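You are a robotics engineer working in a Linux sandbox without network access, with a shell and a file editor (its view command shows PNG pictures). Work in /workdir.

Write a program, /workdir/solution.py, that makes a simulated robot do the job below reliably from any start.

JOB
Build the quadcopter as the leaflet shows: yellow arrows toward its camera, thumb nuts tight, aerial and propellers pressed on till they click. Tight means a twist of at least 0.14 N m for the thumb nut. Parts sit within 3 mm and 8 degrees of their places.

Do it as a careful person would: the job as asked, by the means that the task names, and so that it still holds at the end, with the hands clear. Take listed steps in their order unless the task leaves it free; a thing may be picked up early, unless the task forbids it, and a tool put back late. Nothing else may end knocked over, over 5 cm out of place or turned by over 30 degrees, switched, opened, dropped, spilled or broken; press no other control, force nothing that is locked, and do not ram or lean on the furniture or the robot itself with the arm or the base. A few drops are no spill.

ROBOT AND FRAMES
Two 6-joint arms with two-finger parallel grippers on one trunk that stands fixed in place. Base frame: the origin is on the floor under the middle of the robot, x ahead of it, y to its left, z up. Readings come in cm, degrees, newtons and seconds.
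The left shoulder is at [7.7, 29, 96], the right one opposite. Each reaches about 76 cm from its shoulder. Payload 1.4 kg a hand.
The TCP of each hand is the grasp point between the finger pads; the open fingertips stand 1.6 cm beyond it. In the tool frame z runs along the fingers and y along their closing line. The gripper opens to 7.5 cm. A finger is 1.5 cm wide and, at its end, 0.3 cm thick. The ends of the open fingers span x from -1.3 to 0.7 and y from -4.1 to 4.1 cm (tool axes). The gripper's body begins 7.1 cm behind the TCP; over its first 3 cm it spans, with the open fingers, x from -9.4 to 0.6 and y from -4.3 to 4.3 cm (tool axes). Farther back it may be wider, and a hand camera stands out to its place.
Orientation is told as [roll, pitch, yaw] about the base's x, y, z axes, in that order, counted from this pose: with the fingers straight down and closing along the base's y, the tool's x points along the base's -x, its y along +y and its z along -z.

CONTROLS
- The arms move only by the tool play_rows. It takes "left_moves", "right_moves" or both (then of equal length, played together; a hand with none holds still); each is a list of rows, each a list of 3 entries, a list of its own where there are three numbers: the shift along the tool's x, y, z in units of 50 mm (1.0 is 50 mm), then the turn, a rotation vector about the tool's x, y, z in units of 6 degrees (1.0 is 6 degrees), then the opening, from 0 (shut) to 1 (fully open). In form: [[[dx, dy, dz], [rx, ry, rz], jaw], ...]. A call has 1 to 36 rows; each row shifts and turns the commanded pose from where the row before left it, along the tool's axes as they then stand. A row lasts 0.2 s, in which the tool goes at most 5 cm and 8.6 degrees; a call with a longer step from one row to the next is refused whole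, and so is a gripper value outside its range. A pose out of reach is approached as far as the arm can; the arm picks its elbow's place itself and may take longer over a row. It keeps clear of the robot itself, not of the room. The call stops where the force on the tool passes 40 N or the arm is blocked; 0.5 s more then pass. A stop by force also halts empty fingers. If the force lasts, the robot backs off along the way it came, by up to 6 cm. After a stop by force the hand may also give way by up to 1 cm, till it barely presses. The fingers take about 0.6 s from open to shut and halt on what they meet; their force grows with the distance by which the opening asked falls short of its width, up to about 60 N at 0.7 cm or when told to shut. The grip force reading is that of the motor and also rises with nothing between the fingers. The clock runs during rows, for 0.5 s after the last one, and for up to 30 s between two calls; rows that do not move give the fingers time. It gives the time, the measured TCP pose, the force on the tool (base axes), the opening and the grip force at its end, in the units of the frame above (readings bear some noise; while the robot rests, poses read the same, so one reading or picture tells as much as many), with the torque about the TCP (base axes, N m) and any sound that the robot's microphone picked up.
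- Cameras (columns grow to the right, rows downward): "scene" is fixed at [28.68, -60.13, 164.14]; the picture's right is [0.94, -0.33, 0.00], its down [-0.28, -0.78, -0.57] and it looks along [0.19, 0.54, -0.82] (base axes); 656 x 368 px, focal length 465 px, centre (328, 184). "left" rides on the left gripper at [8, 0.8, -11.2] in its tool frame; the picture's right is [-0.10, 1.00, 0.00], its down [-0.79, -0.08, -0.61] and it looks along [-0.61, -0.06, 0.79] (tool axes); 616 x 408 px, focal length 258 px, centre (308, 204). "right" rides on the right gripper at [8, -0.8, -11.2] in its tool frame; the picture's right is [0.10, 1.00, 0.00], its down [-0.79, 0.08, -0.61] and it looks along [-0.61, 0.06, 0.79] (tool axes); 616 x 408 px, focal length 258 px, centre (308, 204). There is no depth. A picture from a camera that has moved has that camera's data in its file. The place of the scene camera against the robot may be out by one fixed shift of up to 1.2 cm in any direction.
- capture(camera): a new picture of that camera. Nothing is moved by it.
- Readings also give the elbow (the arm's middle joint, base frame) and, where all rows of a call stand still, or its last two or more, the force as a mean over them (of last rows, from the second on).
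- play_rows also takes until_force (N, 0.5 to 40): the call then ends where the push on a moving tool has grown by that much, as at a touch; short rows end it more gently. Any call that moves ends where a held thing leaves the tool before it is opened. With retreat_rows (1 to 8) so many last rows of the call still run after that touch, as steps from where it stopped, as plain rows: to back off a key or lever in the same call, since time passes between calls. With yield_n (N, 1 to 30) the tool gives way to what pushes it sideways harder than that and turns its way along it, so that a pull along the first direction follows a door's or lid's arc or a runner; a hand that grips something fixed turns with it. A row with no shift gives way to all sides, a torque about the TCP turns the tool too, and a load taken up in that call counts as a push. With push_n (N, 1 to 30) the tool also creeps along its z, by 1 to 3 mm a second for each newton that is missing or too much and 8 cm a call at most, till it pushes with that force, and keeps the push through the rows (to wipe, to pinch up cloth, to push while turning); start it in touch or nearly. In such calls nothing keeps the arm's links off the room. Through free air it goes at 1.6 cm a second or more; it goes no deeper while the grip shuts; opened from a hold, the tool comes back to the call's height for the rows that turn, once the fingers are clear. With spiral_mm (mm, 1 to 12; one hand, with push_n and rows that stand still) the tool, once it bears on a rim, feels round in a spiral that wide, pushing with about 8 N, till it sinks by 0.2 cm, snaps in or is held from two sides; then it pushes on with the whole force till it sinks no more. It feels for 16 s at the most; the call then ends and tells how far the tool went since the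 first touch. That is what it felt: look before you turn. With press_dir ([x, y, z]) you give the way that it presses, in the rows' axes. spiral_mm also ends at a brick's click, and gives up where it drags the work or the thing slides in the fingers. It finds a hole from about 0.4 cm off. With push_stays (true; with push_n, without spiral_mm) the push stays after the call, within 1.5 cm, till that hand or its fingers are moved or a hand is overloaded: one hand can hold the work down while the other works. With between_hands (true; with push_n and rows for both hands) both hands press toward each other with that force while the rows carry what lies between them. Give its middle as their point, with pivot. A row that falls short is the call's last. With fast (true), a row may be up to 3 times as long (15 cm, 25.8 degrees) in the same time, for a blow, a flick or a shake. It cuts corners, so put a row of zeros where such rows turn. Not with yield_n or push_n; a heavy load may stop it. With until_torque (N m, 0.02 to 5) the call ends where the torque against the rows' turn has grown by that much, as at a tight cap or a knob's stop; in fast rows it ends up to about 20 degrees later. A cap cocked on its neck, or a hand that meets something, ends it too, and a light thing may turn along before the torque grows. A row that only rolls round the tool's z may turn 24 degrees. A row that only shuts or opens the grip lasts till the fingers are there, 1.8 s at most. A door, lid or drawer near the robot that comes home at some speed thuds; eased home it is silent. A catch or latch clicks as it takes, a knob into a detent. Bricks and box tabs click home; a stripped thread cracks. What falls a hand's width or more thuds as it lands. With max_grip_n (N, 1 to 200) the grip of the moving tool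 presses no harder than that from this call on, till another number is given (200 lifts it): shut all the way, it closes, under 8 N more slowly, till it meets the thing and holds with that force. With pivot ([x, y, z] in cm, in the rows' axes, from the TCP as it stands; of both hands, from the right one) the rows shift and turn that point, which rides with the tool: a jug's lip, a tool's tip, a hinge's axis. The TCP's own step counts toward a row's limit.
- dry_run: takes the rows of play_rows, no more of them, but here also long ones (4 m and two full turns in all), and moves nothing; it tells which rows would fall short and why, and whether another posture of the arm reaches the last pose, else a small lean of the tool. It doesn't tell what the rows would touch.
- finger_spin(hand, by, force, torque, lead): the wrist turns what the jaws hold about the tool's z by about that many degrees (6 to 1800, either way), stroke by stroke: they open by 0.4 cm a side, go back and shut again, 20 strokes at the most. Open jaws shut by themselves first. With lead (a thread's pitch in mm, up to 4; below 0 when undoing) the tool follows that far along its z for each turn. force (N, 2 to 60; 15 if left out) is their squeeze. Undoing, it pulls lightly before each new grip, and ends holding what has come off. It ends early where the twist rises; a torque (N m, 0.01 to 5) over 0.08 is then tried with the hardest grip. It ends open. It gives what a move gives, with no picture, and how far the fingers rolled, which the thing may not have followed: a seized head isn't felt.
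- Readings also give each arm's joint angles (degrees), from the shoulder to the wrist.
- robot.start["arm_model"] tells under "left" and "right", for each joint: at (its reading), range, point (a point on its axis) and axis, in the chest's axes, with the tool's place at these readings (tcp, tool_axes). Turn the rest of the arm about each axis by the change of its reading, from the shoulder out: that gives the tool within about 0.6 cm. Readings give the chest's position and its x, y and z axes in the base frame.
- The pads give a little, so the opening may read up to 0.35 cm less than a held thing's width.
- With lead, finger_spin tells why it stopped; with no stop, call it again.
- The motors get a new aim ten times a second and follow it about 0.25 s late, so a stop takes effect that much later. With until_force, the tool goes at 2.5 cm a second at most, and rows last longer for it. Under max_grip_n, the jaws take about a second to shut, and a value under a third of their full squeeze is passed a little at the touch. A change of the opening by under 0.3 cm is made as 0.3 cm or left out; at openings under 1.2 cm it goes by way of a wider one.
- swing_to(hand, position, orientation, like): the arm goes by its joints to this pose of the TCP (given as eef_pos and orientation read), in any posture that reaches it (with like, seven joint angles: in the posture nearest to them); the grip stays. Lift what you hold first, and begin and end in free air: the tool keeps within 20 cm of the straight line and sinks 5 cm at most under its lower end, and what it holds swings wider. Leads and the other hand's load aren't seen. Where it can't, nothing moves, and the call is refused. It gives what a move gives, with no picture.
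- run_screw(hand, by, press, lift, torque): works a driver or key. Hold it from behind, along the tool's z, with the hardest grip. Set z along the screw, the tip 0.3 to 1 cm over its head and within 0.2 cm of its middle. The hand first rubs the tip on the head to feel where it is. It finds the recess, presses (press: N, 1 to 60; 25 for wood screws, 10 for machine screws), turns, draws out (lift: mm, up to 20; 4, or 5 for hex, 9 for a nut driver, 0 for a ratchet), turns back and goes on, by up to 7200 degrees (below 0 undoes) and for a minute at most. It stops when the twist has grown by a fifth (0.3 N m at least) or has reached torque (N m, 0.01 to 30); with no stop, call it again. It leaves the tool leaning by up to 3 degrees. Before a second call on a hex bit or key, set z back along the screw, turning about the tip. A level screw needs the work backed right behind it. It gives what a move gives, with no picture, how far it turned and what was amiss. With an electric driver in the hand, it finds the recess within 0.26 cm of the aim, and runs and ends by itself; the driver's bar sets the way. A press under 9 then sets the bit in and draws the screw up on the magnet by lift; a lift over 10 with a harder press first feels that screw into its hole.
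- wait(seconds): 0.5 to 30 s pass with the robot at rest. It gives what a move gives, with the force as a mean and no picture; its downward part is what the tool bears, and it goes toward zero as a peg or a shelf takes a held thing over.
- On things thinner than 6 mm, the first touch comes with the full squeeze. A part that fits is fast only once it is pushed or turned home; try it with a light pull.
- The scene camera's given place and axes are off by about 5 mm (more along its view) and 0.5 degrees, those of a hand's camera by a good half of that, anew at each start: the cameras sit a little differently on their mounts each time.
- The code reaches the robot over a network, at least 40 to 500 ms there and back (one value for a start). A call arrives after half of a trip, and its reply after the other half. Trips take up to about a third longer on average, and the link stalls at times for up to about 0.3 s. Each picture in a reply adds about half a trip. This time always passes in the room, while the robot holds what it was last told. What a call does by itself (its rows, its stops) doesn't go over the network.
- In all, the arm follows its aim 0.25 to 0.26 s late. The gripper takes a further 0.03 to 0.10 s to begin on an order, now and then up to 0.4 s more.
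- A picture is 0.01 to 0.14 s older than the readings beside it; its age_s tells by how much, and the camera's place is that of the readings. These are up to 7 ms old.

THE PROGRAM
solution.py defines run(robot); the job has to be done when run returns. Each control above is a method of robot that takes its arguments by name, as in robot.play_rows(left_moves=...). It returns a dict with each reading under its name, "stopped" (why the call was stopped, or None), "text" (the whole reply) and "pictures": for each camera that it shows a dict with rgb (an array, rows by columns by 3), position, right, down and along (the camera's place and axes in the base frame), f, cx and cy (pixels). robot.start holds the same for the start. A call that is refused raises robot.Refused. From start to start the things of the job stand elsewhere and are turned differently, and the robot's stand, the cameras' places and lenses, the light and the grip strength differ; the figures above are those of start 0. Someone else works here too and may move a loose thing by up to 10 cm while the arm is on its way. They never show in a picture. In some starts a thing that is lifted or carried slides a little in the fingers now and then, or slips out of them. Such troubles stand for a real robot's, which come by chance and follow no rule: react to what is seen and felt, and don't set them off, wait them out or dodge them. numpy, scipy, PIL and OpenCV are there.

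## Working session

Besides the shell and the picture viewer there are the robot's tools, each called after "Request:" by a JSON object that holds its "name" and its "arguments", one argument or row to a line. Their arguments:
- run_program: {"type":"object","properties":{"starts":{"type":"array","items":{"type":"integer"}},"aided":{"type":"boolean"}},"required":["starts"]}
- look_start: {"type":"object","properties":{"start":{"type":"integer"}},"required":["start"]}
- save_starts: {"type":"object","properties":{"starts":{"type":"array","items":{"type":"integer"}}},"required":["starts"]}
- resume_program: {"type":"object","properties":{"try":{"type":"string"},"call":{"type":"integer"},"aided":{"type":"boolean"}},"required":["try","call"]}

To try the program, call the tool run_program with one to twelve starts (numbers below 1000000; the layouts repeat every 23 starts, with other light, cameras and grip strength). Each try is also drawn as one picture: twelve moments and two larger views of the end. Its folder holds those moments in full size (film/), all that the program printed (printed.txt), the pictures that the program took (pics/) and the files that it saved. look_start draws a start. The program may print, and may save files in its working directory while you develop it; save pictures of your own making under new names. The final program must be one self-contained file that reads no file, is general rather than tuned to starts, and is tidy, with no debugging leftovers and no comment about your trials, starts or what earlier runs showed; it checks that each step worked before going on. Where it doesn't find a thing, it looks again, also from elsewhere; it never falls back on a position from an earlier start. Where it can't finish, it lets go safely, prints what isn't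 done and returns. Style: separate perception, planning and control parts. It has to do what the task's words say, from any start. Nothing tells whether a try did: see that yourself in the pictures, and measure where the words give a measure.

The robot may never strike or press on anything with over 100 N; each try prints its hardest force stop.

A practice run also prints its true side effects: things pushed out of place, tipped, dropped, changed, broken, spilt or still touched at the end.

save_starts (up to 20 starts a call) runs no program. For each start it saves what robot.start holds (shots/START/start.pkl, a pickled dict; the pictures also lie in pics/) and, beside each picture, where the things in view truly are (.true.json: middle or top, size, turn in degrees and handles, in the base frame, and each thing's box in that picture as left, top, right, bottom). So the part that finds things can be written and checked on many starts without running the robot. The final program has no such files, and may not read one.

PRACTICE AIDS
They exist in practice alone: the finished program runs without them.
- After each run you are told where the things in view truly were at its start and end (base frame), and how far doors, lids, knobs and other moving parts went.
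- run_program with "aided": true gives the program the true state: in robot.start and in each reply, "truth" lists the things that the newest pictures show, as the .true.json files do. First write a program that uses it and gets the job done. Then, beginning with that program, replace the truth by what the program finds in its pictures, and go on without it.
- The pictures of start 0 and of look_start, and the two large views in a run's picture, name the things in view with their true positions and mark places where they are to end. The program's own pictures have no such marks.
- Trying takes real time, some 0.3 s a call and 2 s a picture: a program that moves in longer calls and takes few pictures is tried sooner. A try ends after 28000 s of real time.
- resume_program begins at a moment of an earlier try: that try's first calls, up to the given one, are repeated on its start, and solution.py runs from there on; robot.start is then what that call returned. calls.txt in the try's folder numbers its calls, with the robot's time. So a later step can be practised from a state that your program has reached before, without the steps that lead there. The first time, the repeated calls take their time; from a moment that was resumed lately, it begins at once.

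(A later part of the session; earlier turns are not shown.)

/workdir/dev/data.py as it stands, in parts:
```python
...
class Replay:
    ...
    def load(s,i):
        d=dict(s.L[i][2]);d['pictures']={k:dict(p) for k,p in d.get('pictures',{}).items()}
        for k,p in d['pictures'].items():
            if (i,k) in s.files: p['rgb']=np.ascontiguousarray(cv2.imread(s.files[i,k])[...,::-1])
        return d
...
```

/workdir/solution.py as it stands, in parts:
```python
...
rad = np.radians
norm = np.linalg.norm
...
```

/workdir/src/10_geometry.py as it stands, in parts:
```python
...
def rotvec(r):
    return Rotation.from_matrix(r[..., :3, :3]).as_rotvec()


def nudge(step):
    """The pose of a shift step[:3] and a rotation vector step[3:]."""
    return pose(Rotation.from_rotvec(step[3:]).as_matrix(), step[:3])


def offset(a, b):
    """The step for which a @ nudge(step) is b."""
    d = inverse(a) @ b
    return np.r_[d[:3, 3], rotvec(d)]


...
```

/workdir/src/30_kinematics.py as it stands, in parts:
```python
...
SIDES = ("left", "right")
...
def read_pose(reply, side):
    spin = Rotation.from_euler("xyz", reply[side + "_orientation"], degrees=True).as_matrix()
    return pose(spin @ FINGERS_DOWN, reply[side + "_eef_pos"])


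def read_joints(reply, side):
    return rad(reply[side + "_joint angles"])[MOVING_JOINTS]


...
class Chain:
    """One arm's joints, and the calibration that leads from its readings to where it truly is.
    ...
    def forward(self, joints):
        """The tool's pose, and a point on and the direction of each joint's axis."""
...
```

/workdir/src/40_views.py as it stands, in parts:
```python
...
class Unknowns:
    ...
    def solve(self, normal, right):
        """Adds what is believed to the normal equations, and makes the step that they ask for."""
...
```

```bash
cd /workdir; cat src/55_scene.py src/60_plan.py src/70_control.py; cat dev/data.py dev/rec.py dev/x_survey.py dev/env.py dev/mont.py; cat /tmp/a.py
```

```text
class Scene:
    """What the pictures have shown: the mat, the drone so far, the loose parts and the fixtures."""

    def __init__(self, views, chains):
        self.chains = list(chains.values())
        calibrate_on_features(views, chains)
        self.mat, self.holders, self.built, self.loose = find_mat(views), [], [], []
        self.bare = grid(np.arange(-16, 17.0), np.arange(-41, 42.0), [0]).reshape(-1, 3)
        for view in views:
            self.balance(view)
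        Fit(views, self.bodies, Unknowns({self.mat: self.mat.belief(1.5, 2)}, [], [])).run(30, 24, 14, 8)
        self.calibrate(views, 8, 4)
        evidence = Evidence(views, *self.bounds())
        self.holders = [Body(shape, self.mat.pose @ at) for shape, at in HOLDERS]
        evidence.explain(*self.holders)
        self.base = [body for _, body in find(BASE, 1, evidence, views, self.bodies, lifts=[0])][0]
        self.built.append(self.base)
        evidence.explain(self.base)
        self.scores = {}
        for kind in LOOSE_KINDS:
            for score, body in find(kind, kind.count, evidence, views, self.bodies):
                self.loose.append(body)
                evidence.explain(body)
                self.scores[body] = score, find.rest
        self.calibrate(views, 4, 3)

    @property
    def bodies(self):
        return [self.mat, *self.holders, *self.built, *self.loose]

    def bounds(self):
        corners = apply(self.mat.pose, self.mat.shape.corners)
        return (*corners.min(0)[:2] - [4, 8], MAT_TOP - 0.2), (*corners.max(0)[:2] + 8, MAT_TOP + 4.6)

    def balance(self, view):
        return take_mat_colour(view, apply(self.mat.pose, self.bare))

    def calibrate(self, views, *reaches):
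        """Fits the arms' calibration and all bodies at once, with the mat level at its height."""
        level = shift(*self.mat.pose[:2, 3], MAT_TOP) @ turn(Z, heading(self.mat.pose[:3, 0]))
        beliefs = {body: body.belief(0.5, 10) for body in self.bodies}
        beliefs[self.mat] = level, np.diag(np.array([3, 3, 0.005, 1e-4, 1e-4, 0.1]) ** -2)
        Fit(views, self.bodies, Unknowns(beliefs, [view.stance for view in views], self.chains)).run(*reaches)


# ======================================================================================== planning

def tool_pose(position, bearing, tilt, spin=0.0):
    """The fingers lean from straight down toward a bearing, and are then spun about their own axis."""
    return moved(turn(Z, bearing) @ turn(Y, -np.asarray(tilt)) @ pose(FINGERS_DOWN) @ turn(Z, spin), position)


def paced(route, speed=1.0):
    """Thins a dense route out to one pose a row, easing in and out."""
    shifts = norm(np.diff(route[:, :3, 3], axis=0), axis=1) / 4.0
    turns = norm(rotvec(inverse(route[:-1]) @ route[1:]), axis=1) / rad(8)
    effort = np.r_[0, np.cumsum(np.maximum(shifts, turns))] / speed
    count = math.ceil(effort[-1] + 1.5)
    rates = np.minimum(np.minimum(np.arange(1, count + 1), np.arange(count, 0, -1)) * 0.4, 1)
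    return route[np.minimum(np.searchsorted(effort, np.cumsum(rates) / rates.sum() * effort[-1]), len(route) - 1)]


def swing(chain, a, b, count=200):
    """The tool's poses while the joints turn evenly from one pose to another."""
    joints = chain.joints_for(np.array([a, b]))[0]
    return chain.true_tool(np.linspace(*joints, count))


# Left hand's stations for the survey: x, y, z, and bearing, tilt and spin in degrees.
SURVEY = [(60, 40, 92, -30, 30, 45), (54, 48, 88, -30, 15, 45), (48, 48, 88, 0, 0, 90), (36, 48, 88, -30, 30, 0),
          (42, 32, 88, 30, 15, -45), (60, 32, 92, 30, 30, 0), (54, 24, 92, 0, 15, 0), (42, 24, 88, 0, -10, 0),
          (36, 0, 92, 0, 15, 0), (48, 0, 92, -30, 15, 90), (54, 8, 92, -30, 15, 90), (60, 24, 92, -30, 15, 90)]


def survey_stations(side):
    """The right hand goes round the mirrored stations half a round later, which keeps the hands apart."""
    stations = np.array(SURVEY, float)
    if side == "right":
        stations = np.roll(stations * [1, -1, 1, -1, 1, -1], len(stations) // 2, axis=0)
    return tool_pose(stations[:, :3], *rad(stations[:, 3:].T))


# ========================================================================================= control

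class Hand:
    """One arm's newest readings, and the pose and opening that it was last told."""

    def __init__(self, start, side):
        self.side, self.chain, self.jaw = side, Chain(start, side), 1.0
        self.take(start)
        self.command = self.stance.read

    def take(self, reply):
        side = self.side
        self.stance = Stance(self.chain, read_pose(reply, side), read_joints(reply, side), reply[side + "_width"])
        self.force, self.moment = np.array(reply[side + "_ft_force"]), np.array(reply[side + "_moment"])

    def commands_for(self, route):
        """The poses to tell the arm so that its tool truly follows the route."""
        return self.chain.forward(self.chain.joints_for(route)[0])[0]


class Rig:
    """Sends rows to both hands, takes pictures and keeps the readings."""
    ROWS = 36

    def __init__(self, robot):
        self.robot = robot
        self.hands = {side: Hand(robot.start, side) for side in SIDES}

    def play(self, moves, **options):
        """Plays lists of (commanded pose, jaw) for one hand or both; returns the last reply."""
        rows = {side: self._rows(self.hands[side], steps) for side, steps in moves.items()}
        count = max(map(len, rows.values()))
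        for side, own in rows.items():
            own += [[[0, 0, 0], [0, 0, 0], own[-1][2]]] * (count - len(own))
        size = math.ceil(count / math.ceil(count / self.ROWS))
        for first in range(0, count, size):
            reply = self.robot.play_rows(**{side + "_moves": own[first:first + size] for side, own in rows.items()}, **options)
            for hand in self.hands.values():
                hand.take(reply)
        return reply

    @staticmethod
    def _rows(hand, steps):
        rows = []
        for target, jaw in steps:
            way = offset(hand.command, target)
            for command in blend(hand.command, target, max(1, math.ceil(max(norm(way[:3]) / 4.9, norm(way[3:]) / rad(8.5))))):
                step = offset(hand.command, command)
                rows.append([(step[:3] / 5).tolist(), (step[3:] / rad(6)).tolist(), float(jaw)])
                hand.command, hand.jaw = command, jaw
        return rows

    def look(self, side):
        picture = self.robot.capture(camera=side)["pictures"][side]
        stances = {name: hand.stance for name, hand in self.hands.items()}
        chain = stances[side].chain
        stances[side] = Stance(chain, lens_pose(picture) @ inverse(chain.mount), stances[side].joints, stances[side].width)
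        return View(picture, side, stances)
def mkstance(chain,d,pic=None):
    k=chain.side
    return Stance(chain,lens_pose(pic)@inverse(chain.mount) if pic is not None else read_pose(d,k),read_joints(d,k),d[k+'_width'])
def mkview(ch,side,pic,d,other=None):
    st={k:mkstance(ch[k],d if k==side or other is None else other,pic if k==side else None) for k in SIDES if k==side or other is not None or k+'_eef_pos' in d}
    v=View(pic,side,st);set_mat(v);return v
def set_mat(v):
    g=np.stack(np.meshgrid(np.arange(38,70,1.),np.arange(-35,38,1.),[75.]),-1).reshape(-1,3)
    uv,z=v.project(g);ok=v.covers(uv)&(z>1);uv=uv[ok].astype(int);uv=uv[v.clear_of_hand()[uv[:,1],uv[:,0]]>0]
    if len(uv)>50: v.mat_colour=np.median(v.rgb[uv[:,1],uv[:,0]],0).astype(np.float32)
def load_views(s,extra=True):
    st,out=pickle.load(open(f'/workdir/runs/005_start{s}/cal.pkl','rb'))
    ch={k:Chain(st,k) for k in SIDES};cal=pickle.load(open(f'/workdir/runs/005_start{s}/calib.pkl','rb'))
    for k in SIDES: ch[k].calibration=np.r_[cal[k],np.zeros(6)]
    V=[mkview(ch,o['side'],o['pic'],o['d']) for o in out]
    if s==0 and extra:
        last=None
        for d in pickle.load(open('/workdir/runs/004_start0/log.pkl','rb'))[2:]:
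            if 'clock' in d: last=d
            else:
                for k,p in d['pictures'].items(): V.append(mkview(ch,k,p,last))
        for o in pickle.load(open('/workdir/runs/006_start0/x.pkl','rb'))[1]: V.append(mkview(ch,o['side'],o['pic'],o['d']))
    return st,ch,V
def section(view,o,a,b,ra,rb,k=50,gamma=0.7):
    """warp picture on the plane o+s*a+t*b"""
    s=np.arange(ra[0],ra[1],1/k);t=np.arange(rb[1],rb[0],-1/k)
    P=np.asarray(o)+s[None,:,None]*a+t[:,None,None]*b;uv,_=view.project(P)
    im=cv2.remap(view.rgb[...,::-1].copy(),uv[...,0].astype(np.float32),uv[...,1].astype(np.float32),cv2.INTER_CUBIC)
    im=(255*(im/255.)**gamma).astype(np.uint8)
    for x in range(math.ceil(ra[0]),math.ceil(ra[1])):
        for y in range(math.ceil(rb[0]),math.ceil(rb[1])):
            cv2.drawMarker(im,(int((x-ra[0])*k),int((rb[1]-y)*k)),(255,0,255) if x and y else (0,255,0),cv2.MARKER_CROSS,5)
    return im
def best_views(V,p,d,n=1,w=1.0):
    sc=[]
    for i,v in enumerate(V):
        uv,z=v.project(np.asarray(p,float));r=v.eye-p
        ok=v.covers(uv,35) and z>0 and (uv[1]<125 or abs(uv[0]-308)>200 or (abs(uv[0]-308)>130 and uv[1]<170))
        sc.append(-1e9 if not ok else -np.log(z)-w*2*angle_between(r,d))
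    return [V[i] for i in np.argsort(sc)[::-1][:n]]
def overlay(view,bodies,show,size=460,gamma=0.75,pad=1.05,draw=True,box=None):
    """zoomed crop round show[0] with the outlines of show"""
    stage=Stage(view,bodies);show=[b for b in show] or stage.fingers
    uv,_=view.project(apply(show[0].seen_at(view),show[0].shape.corners))
    c=(uv.min(0)+uv.max(0))/2;h=min(np.ptp(uv,axis=0).max()/2*pad+3,300)
    if box is not None: c,h=np.array(box[:2],float),box[2]
    k=size/2/h;M=np.array([[k,0,size/2-k*c[0]],[0,k,size/2-k*c[1]]])
    im=cv2.warpAffine(view.rgb[...,::-1].copy(),M,(size,size),flags=cv2.INTER_CUBIC);im=(255*(im/255.)**gamma).astype(np.uint8)
    for b in show if draw else []:
        o=Outline(stage,b,2)
        if not len(o.rows): continue
        _,g,t=o.misses(0.8)
        for p,n,tt in zip(o.pixels@M[:,:2].T+M[:,2],o.across,t):
            d=np.array([-n[1],n[0]])*min(k*.5,3);cv2.line(im,tuple(((p-d)*16).astype(int)),tuple(((p+d)*16).astype(int)),(0,255,0) if tt>.4 else (255,0,255),1,cv2.LINE_AA,4)
    return im
class Replay:
    """returns the logged replies in order"""
    class Refused(Exception): pass
    def __init__(s,folder):
        s.folder=folder;s.L=pickle.load(open(f'{folder}/log.pkl','rb'));s.i=0;s.files={}
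        for k in SIDES:
            fs=sorted(glob.glob(f'{folder}/pics/*_{k}.png'),key=lambda f:int(os.path.basename(f).split('_')[0]))
            calls=[i for i,(n,kw,d) in enumerate(s.L) if k in d.get('pictures',{})]
            if len(fs)!=len(calls): print('pictures',len(fs),'calls',len(calls))
            s.files.update({(i,k):f for i,f in zip(calls,fs)})
        s.start=s.load(0)
    def load(s,i):
        d=dict(s.L[i][2]);d['pictures']={k:dict(p) for k,p in d.get('pictures',{}).items()}
        for k,p in d['pictures'].items():
            if (i,k) in s.files: p['rgb']=np.ascontiguousarray(cv2.imread(s.files[i,k])[...,::-1])
        return d
    def __getattr__(s,name):
        if name.startswith('_'): raise AttributeError(name)
        def call(**kw):
            s.i+=1
            assert s.L[s.i][0]==name,(s.i,name,s.L[s.i][0])
            return s.load(s.i)
        return call
def survey_views(folder):
    r=Replay(folder);rig=Rig(r);V=[]
    for k in range(12):
        d=r.play_rows()
        for h in rig.hands.values(): h.take(d)
        V+=[rig.look(side) for side in SIDES]
    return r,{k:h.chain for k,h in rig.hands.items()},V
TRUTH_NAME={'motor arm':('orange motor arm','blue motor arm'),'satellite aerial':('aerial',),'propeller':('green propeller','white propeller')}
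def truth_of(r):
    T={}
    for n,k,d in r.L:
        for t in d.get('truth',[]): T[(t['name'],*np.round(np.array(t['centre'])/1.5))]=t
    return list(T.values())
def report(scene,r):
    T=truth_of(r);out=[];G=shift(54.5+5*(scene.mat.pose[0,3]>57.5),5*round((scene.mat.pose[1,3]-2)/5)+2,75)@inverse(scene.mat.pose)
    for k in LOOSE_KINDS:
        B=[b for b in scene.loose if b.kind is k];line=f'{k.name[:4]}'
        c=[t for t in T if k.name in TRUTH_NAME.get(t['name'],(t['name'],))]
        D=[min([norm(np.array(t['centre'])-apply(G,b.middle)) for t in c],default=9) for b in B]
        if B: line+=' %d/%d'%(100*min(scene.scores[b][0] for b in B),100*(scene.scores[B[0]][1]+[0])[0])
        line+=''.join(' E%.1f'%d for d in D if d>.3 and (d<2 or 'prop' not in k.name))
        out.append(line+(' MISSING' if len(B)<k.count else ''))
    return [' | '.join(out)]
def draw_bodies(view,bodies,show,scale=1):
    im=cv2.resize(view.rgb[...,::-1].copy(),None,fx=scale,fy=scale,interpolation=cv2.INTER_CUBIC);st=Stage(view,bodies)
    for b in show:
        o=Outline(st,b,2)
        if not len(o.rows): continue
        for p,t in zip(o.pixels,o.misses(.8)[2]): cv2.circle(im,tuple((((p+.5)*scale-.5)*16).astype(int)),10,(0,255,0) if t>.4 else (255,0,255),-1,cv2.LINE_AA,4)
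    return im
KINDS={k.name:k for k in LOOSE_KINDS+[BASE]}
def load_scene(s):
    ch,V,sc=pickle.load(open(f'/tmp/sv{s}.pkl','rb'))
    for b in sc.bodies:
        if b.kind: b.kind=KINDS[b.kind.name];b.shape=b.kind.shape
    return ch,V,sc


import pickle, time, traceback
class Recorder:
    def __init__(self, robot):
        self._r, self.start, self.Refused, self.log = robot, robot.start, robot.Refused, [("start", {}, self._light(robot.start))]
    def _light(self, d):
        d = dict(d)
        d["pictures"] = {k: {a: b for a, b in p.items() if a != "rgb"} for k, p in d.get("pictures", {}).items()}
        return d
    def __getattr__(self, name):
        def call(**kw):
            try:
                d = getattr(self._r, name)(**kw)
            except self.Refused as e:
                self.log.append((name, kw, {"refused": str(e)}))
                raise
            self.log.append((name, kw, self._light(d)))
            return d
        return call
    def dump(self):
        pickle.dump(self.log, open("log.pkl", "wb"))

def run(robot):
    robot = Recorder(robot)
    rig = Rig(robot)
    try:
        for k, targets in enumerate(zip(*[survey_stations(side) for side in SIDES])):
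            moves = {}
            for hand, target in zip(rig.hands.values(), targets):
                commands = hand.commands_for(paced(swing(hand.chain, hand.stance.tool, target)))
                jaw = [1, .3, 0, .6][k % 4]
                moves[hand.side] = [(c, jaw) for c in commands] + [(commands[-1], jaw)]
            d = rig.play(moves)
            if d["stopped"]: print(k, d["stopped"])
            for side in SIDES: rig.look(side)
    finally:
        robot.dump()
    print(d["clock"])
import glob,pickle,sys,os,time
os.environ['OPENBLAS_NUM_THREADS']='1'
for _f in sorted(glob.glob('/workdir/src/*.py')): exec(compile(open(_f).read(),_f,'exec'))
np.set_printoptions(linewidth=200,suppress=True,precision=2)
sys.path.insert(0,'/workdir/dev')
from mont import mont
import sys,cv2,numpy as np,glob,os
def mont(files,cols=3,scale=1.0,out='/tmp/m.png',crop=None):
    ims=[]
    for f in files:
        im=cv2.imread(f) if isinstance(f,str) else f
        if crop: im=im[crop[1]:crop[3],crop[0]:crop[2]]
        im=cv2.resize(im,None,fx=scale,fy=scale,interpolation=cv2.INTER_CUBIC if scale>1 else cv2.INTER_AREA)
        if isinstance(f,str): cv2.putText(im,os.path.basename(f)[:-4],(3,14),0,0.5,(0,255,255),1)
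        ims.append(im)
    h=max(i.shape[0] for i in ims);w=max(i.shape[1] for i in ims)
    ims=[np.pad(i,((0,h-i.shape[0]),(0,w-i.shape[1]),(0,0))) for i in ims]
    while len(ims)%cols: ims.append(np.zeros_like(ims[0]))
    cv2.imwrite(out,np.vstack([np.hstack(ims[i:i+cols]) for i in range(0,len(ims),cols)]))
if __name__=='__main__':
    a=sys.argv[1:];cols=int(a[0]);sc=float(a[1]);crop=None
    if ',' in a[2]: crop=[int(x) for x in a[2].split(',')];a=a[1:]
    mont(a[2:],cols,sc,crop=crop)
exec(open('/workdir/dev/env.py').read());exec(open('/workdir/dev/data.py').read())
for s in map(int,sys.argv[1:]):
    r,ch,V=survey_views(glob.glob(f'runs/00[89]_start{s}')[0]);t=time.time()
    sc=Scene(V,ch);print(s,'%.1fs'%(time.time()-t),offset(sc.mat.pose@turn(Z,np.pi),sc.base.pose)[:2],'\n'.join(report(sc,r)))
    pickle.dump((ch,V,sc),open(f'/tmp/sv{s}.pkl','wb'))
```

View /workdir/start0/pics/000_scene.png

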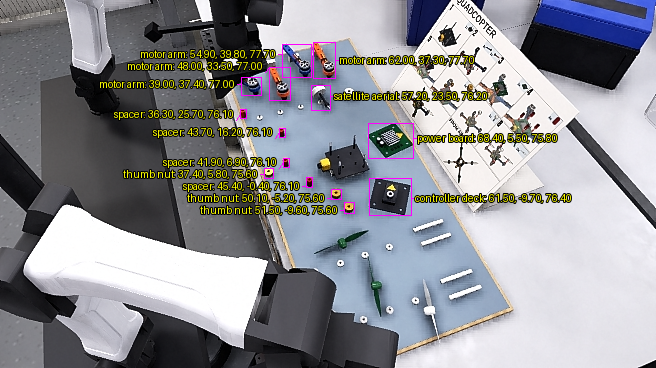

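```bash
cd /workdir; ls runs; ls runs/004_start0/pics | head -40; ls /tmp/*.png | head -50; cat runs/008_start0/printed.txt | tail -5; cat runs/008_start0/calls.txt | head -5
```

```text
003_start0
004_start0
005_start0
005_start3
005_start9
006_start0
007_start0
007_start1
007_start2
007_start3
007_start4
007_start5
008_start0
008_start1
008_start10
008_start11
008_start2
008_start3
008_start4
008_start5
008_start6
008_start7
008_start8
008_start9
009_start12
009_start13
009_start14
009_start15
009_start16
009_start17
009_start18
009_start19
009_start20
009_start21
009_start22
000_left.json
000_left.png
000_right.json
000_right.png
000_scene.json
000_scene.png
002_left.json
002_left.png
004_left.json
004_left.png
007_left.json
007_left.png
009_left.json
009_left.png
011_left.json
011_left.png
014_left.json
014_left.png
016_left.json
016_left.png
018_left.json
018_left.png
022_left.json
022_left.png
024_left.json
024_left.png
028_left.json
028_left.png
030_left.json
030_left.png
033_left.json
033_left.png
037_right.json
037_right.png
040_right.json
040_right.png
042_right.json
042_right.png
044_right.json
044_right.png
/tmp/a.png
/tmp/l_004_left.png
/tmp/l_007_left.png
/tmp/l_009_left.png
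/tmp/l_014_left.png
/tmp/l_018_left.png
/tmp/l_022_left.png
/tmp/l_040_right.png
/tmp/l_042_right.png
/tmp/m.png
/tmp/m2.png
42.1
1 3.4 s play_rows
2 3.6 s capture
3 3.9 s capture
4 5.9 s play_rows
5 6.1 s capture
```

View /tmp/l_009_left.png

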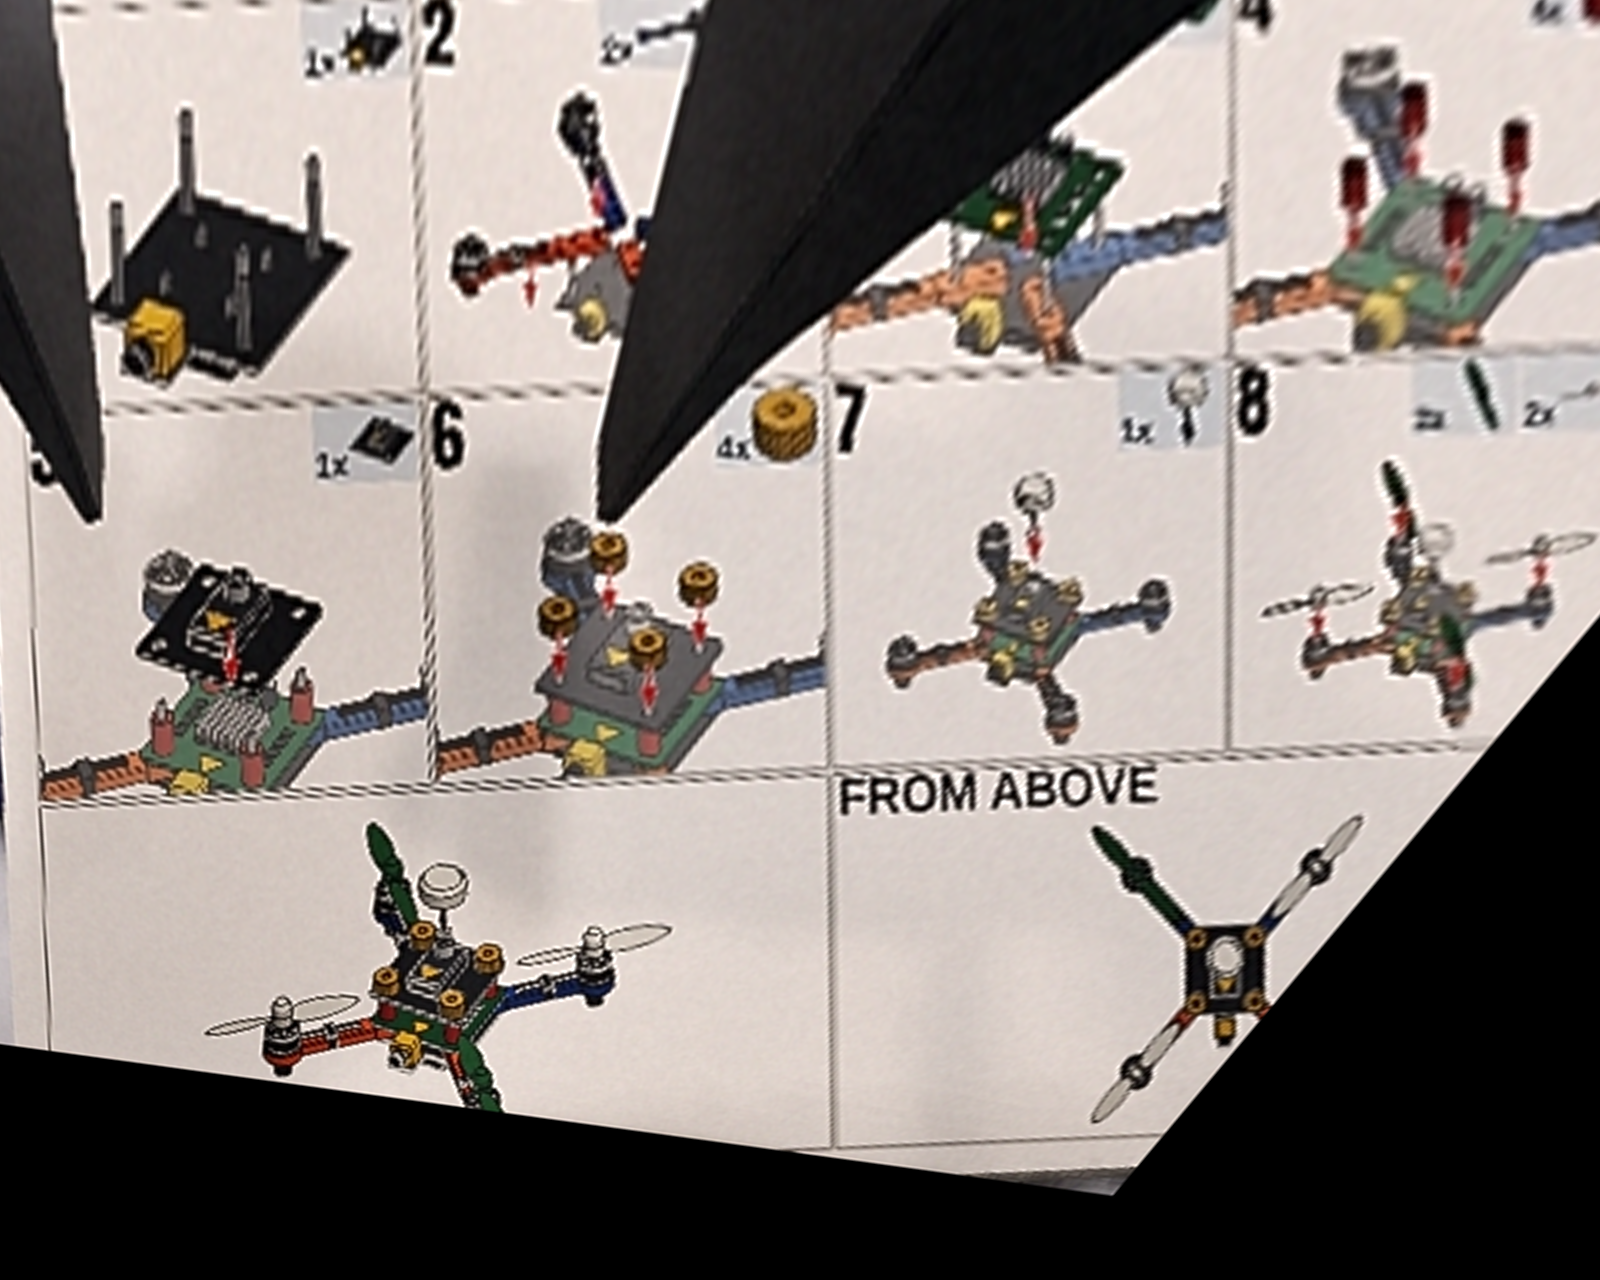

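View /workdir/runs/004_start0/pics/028_left.png

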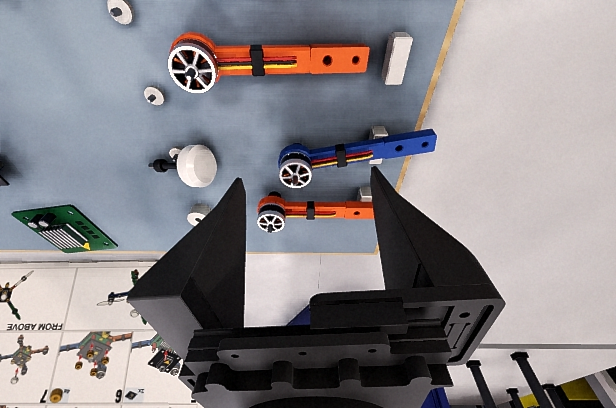

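```bash
cd /workdir; cat > /tmp/lag.py <<'E'
exec(open('/workdir/dev/env.py').read())
def ik(ch,T,q):
    q=q.copy()
    for _ in range(5):
        t,p,a=ch.forward(q);J=np.hstack([np.cross(a,t[:3,3]-p),a]).T
        q+=np.linalg.solve(J,np.r_[T[:3,3]-t[:3,3],rotvec(T[:3,:3]@t[:3,:3].T)])
    return q
R=[]
for s in range(23):
    f=glob.glob(f'runs/00[89]_start{s}')[0];L=pickle.load(open(f+'/log.pkl','rb'));st=L[0][2]
    for side in SIDES:
        ch=Chain(st,side);cmd=read_pose(st,side)
        for n,kw,d in L[1:]:
            if n!='play_rows':continue
            H=[]
            for r in kw[side+'_moves']:
                cmd=cmd@nudge(np.r_[np.array(r[0])*5,np.array(r[1])*rad(6)]);H.append(cmd)
            q=ik(ch,read_pose(d,side),read_joints(d,side));qc=ik(ch,cmd,q)
            k=len(H)-1
            while norm(offset(H[k-1],H[-1]))<1e-6:k-=1
            v=qc-ik(ch,H[k-1],q)
            R.append(np.r_[s,side=='left',len(H)-k,np.degrees(qc-q),np.degrees(v),np.degrees(q-read_joints(d,side))])
R=np.array(R);np.save('/tmp/lag.npy',R)
print('read vs joints',R[:,15:].mean(0),R[:,15:].std(0))
for j in range(6):
    lag,v=R[:,3+j],R[:,9+j];print('j',j,'sd %.2f'%lag.std(),end=' | ')
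    for a,b in((-99,-1.5),(-1.5,-.5),(-.5,-.1),(-.1,.1),(.1,.5),(.5,1.5),(1.5,99)):
        m=(v>=a)&(v<b)
        print('%5.2f±%.2f(%d)'%(lag[m].mean(),lag[m].std(),m.sum()) if m.sum()>2 else '      -       ',end=' ')
    print()
for s in range(4):
  for l in (0,1):
    r=R[(R[:,0]==s)&(R[:,1]==l)]
    print(s,l,[np.round(np.linalg.lstsq(np.c_[np.sign(r[:,9+j]),np.ones(len(r))],r[:,3+j],rcond=None)[0],2).tolist() for j in range(6)])
E
python3 /tmp/lag.py
```

```text
read vs joints [-0.    0.01 -0.   -0.    0.    0.  ] [0.04 0.07 0.11 0.08 0.04 0.05]
j 0 sd 0.15 | -0.03±0.11(51) -0.10±0.13(175) -0.15±0.04(4) -0.04±0.14(73)  0.11±0.09(114)  0.11±0.13(89)  0.05±0.14(46) 
j 1 sd 0.43 |       -        -0.37±0.22(141) -0.31±0.29(68)  0.01±0.26(78)  0.28±0.34(168)  0.39±0.39(40)  0.32±0.34(57) 
j 2 sd 0.56 | -0.18±0.70(65) -0.23±0.49(65) -0.19±0.74(116) -0.05±0.41(97)  0.09±0.46(63)  0.20±0.37(52)  0.11±0.35(94) 
j 3 sd 0.37 |       -        -0.13±0.29(150)  0.07±0.50(11)  0.11±0.34(136)  0.02±0.47(67)  0.08±0.36(188)       -        
j 4 sd 0.23 |       -        -0.19±0.15(122) -0.18±0.14(177)  0.09±0.07(13)  0.10±0.10(10)  0.19±0.14(230)       -        
j 5 sd 0.24 | -0.18±0.17(235) -0.17±0.20(97) -0.20±0.08(3)  0.11±0.12(36)  0.10±0.14(10)  0.06±0.16(10)  0.16±0.18(161) 
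0 0 [[0.06, 0.06], [0.37, -0.18], [0.16, 0.1], [0.16, -0.08], [0.16, -0.03], [0.24, 0.03]]
0 1 [[0.04, 0.06], [0.41, 0.05], [0.3, -0.1], [0.07, 0.2], [0.22, 0.01], [0.13, -0.03]]
1 0 [[-0.0, 0.02], [0.32, -0.08], [0.17, -0.03], [0.06, 0.03], [0.1, 0.03], [0.1, -0.02]]
1 1 [[0.12, 0.01], [0.33, 0.0], [0.25, 0.03], [0.08, -0.03], [0.23, -0.08], [0.11, -0.09]]
2 0 [[0.11, -0.01], [0.19, -0.2], [-0.14, 0.24], [0.08, -0.16], [0.18, -0.05], [0.19, -0.06]]
2 1 [[0.08, -0.1], [0.27, -0.12], [0.22, 0.13], [0.01, 0.0], [0.19, 0.03], [0.21, -0.04]]
3 0 [[0.13, 0.0], [0.34, -0.06], [0.16, 0.01], [0.01, 0.05], [0.17, -0.03], [0.07, -0.02]]
3 1 [[0.1, -0.04], [0.29, 0.02], [0.08, -0.18], [0.05, 0.12], [0.18, -0.01], [0.21, -0.01]]
```

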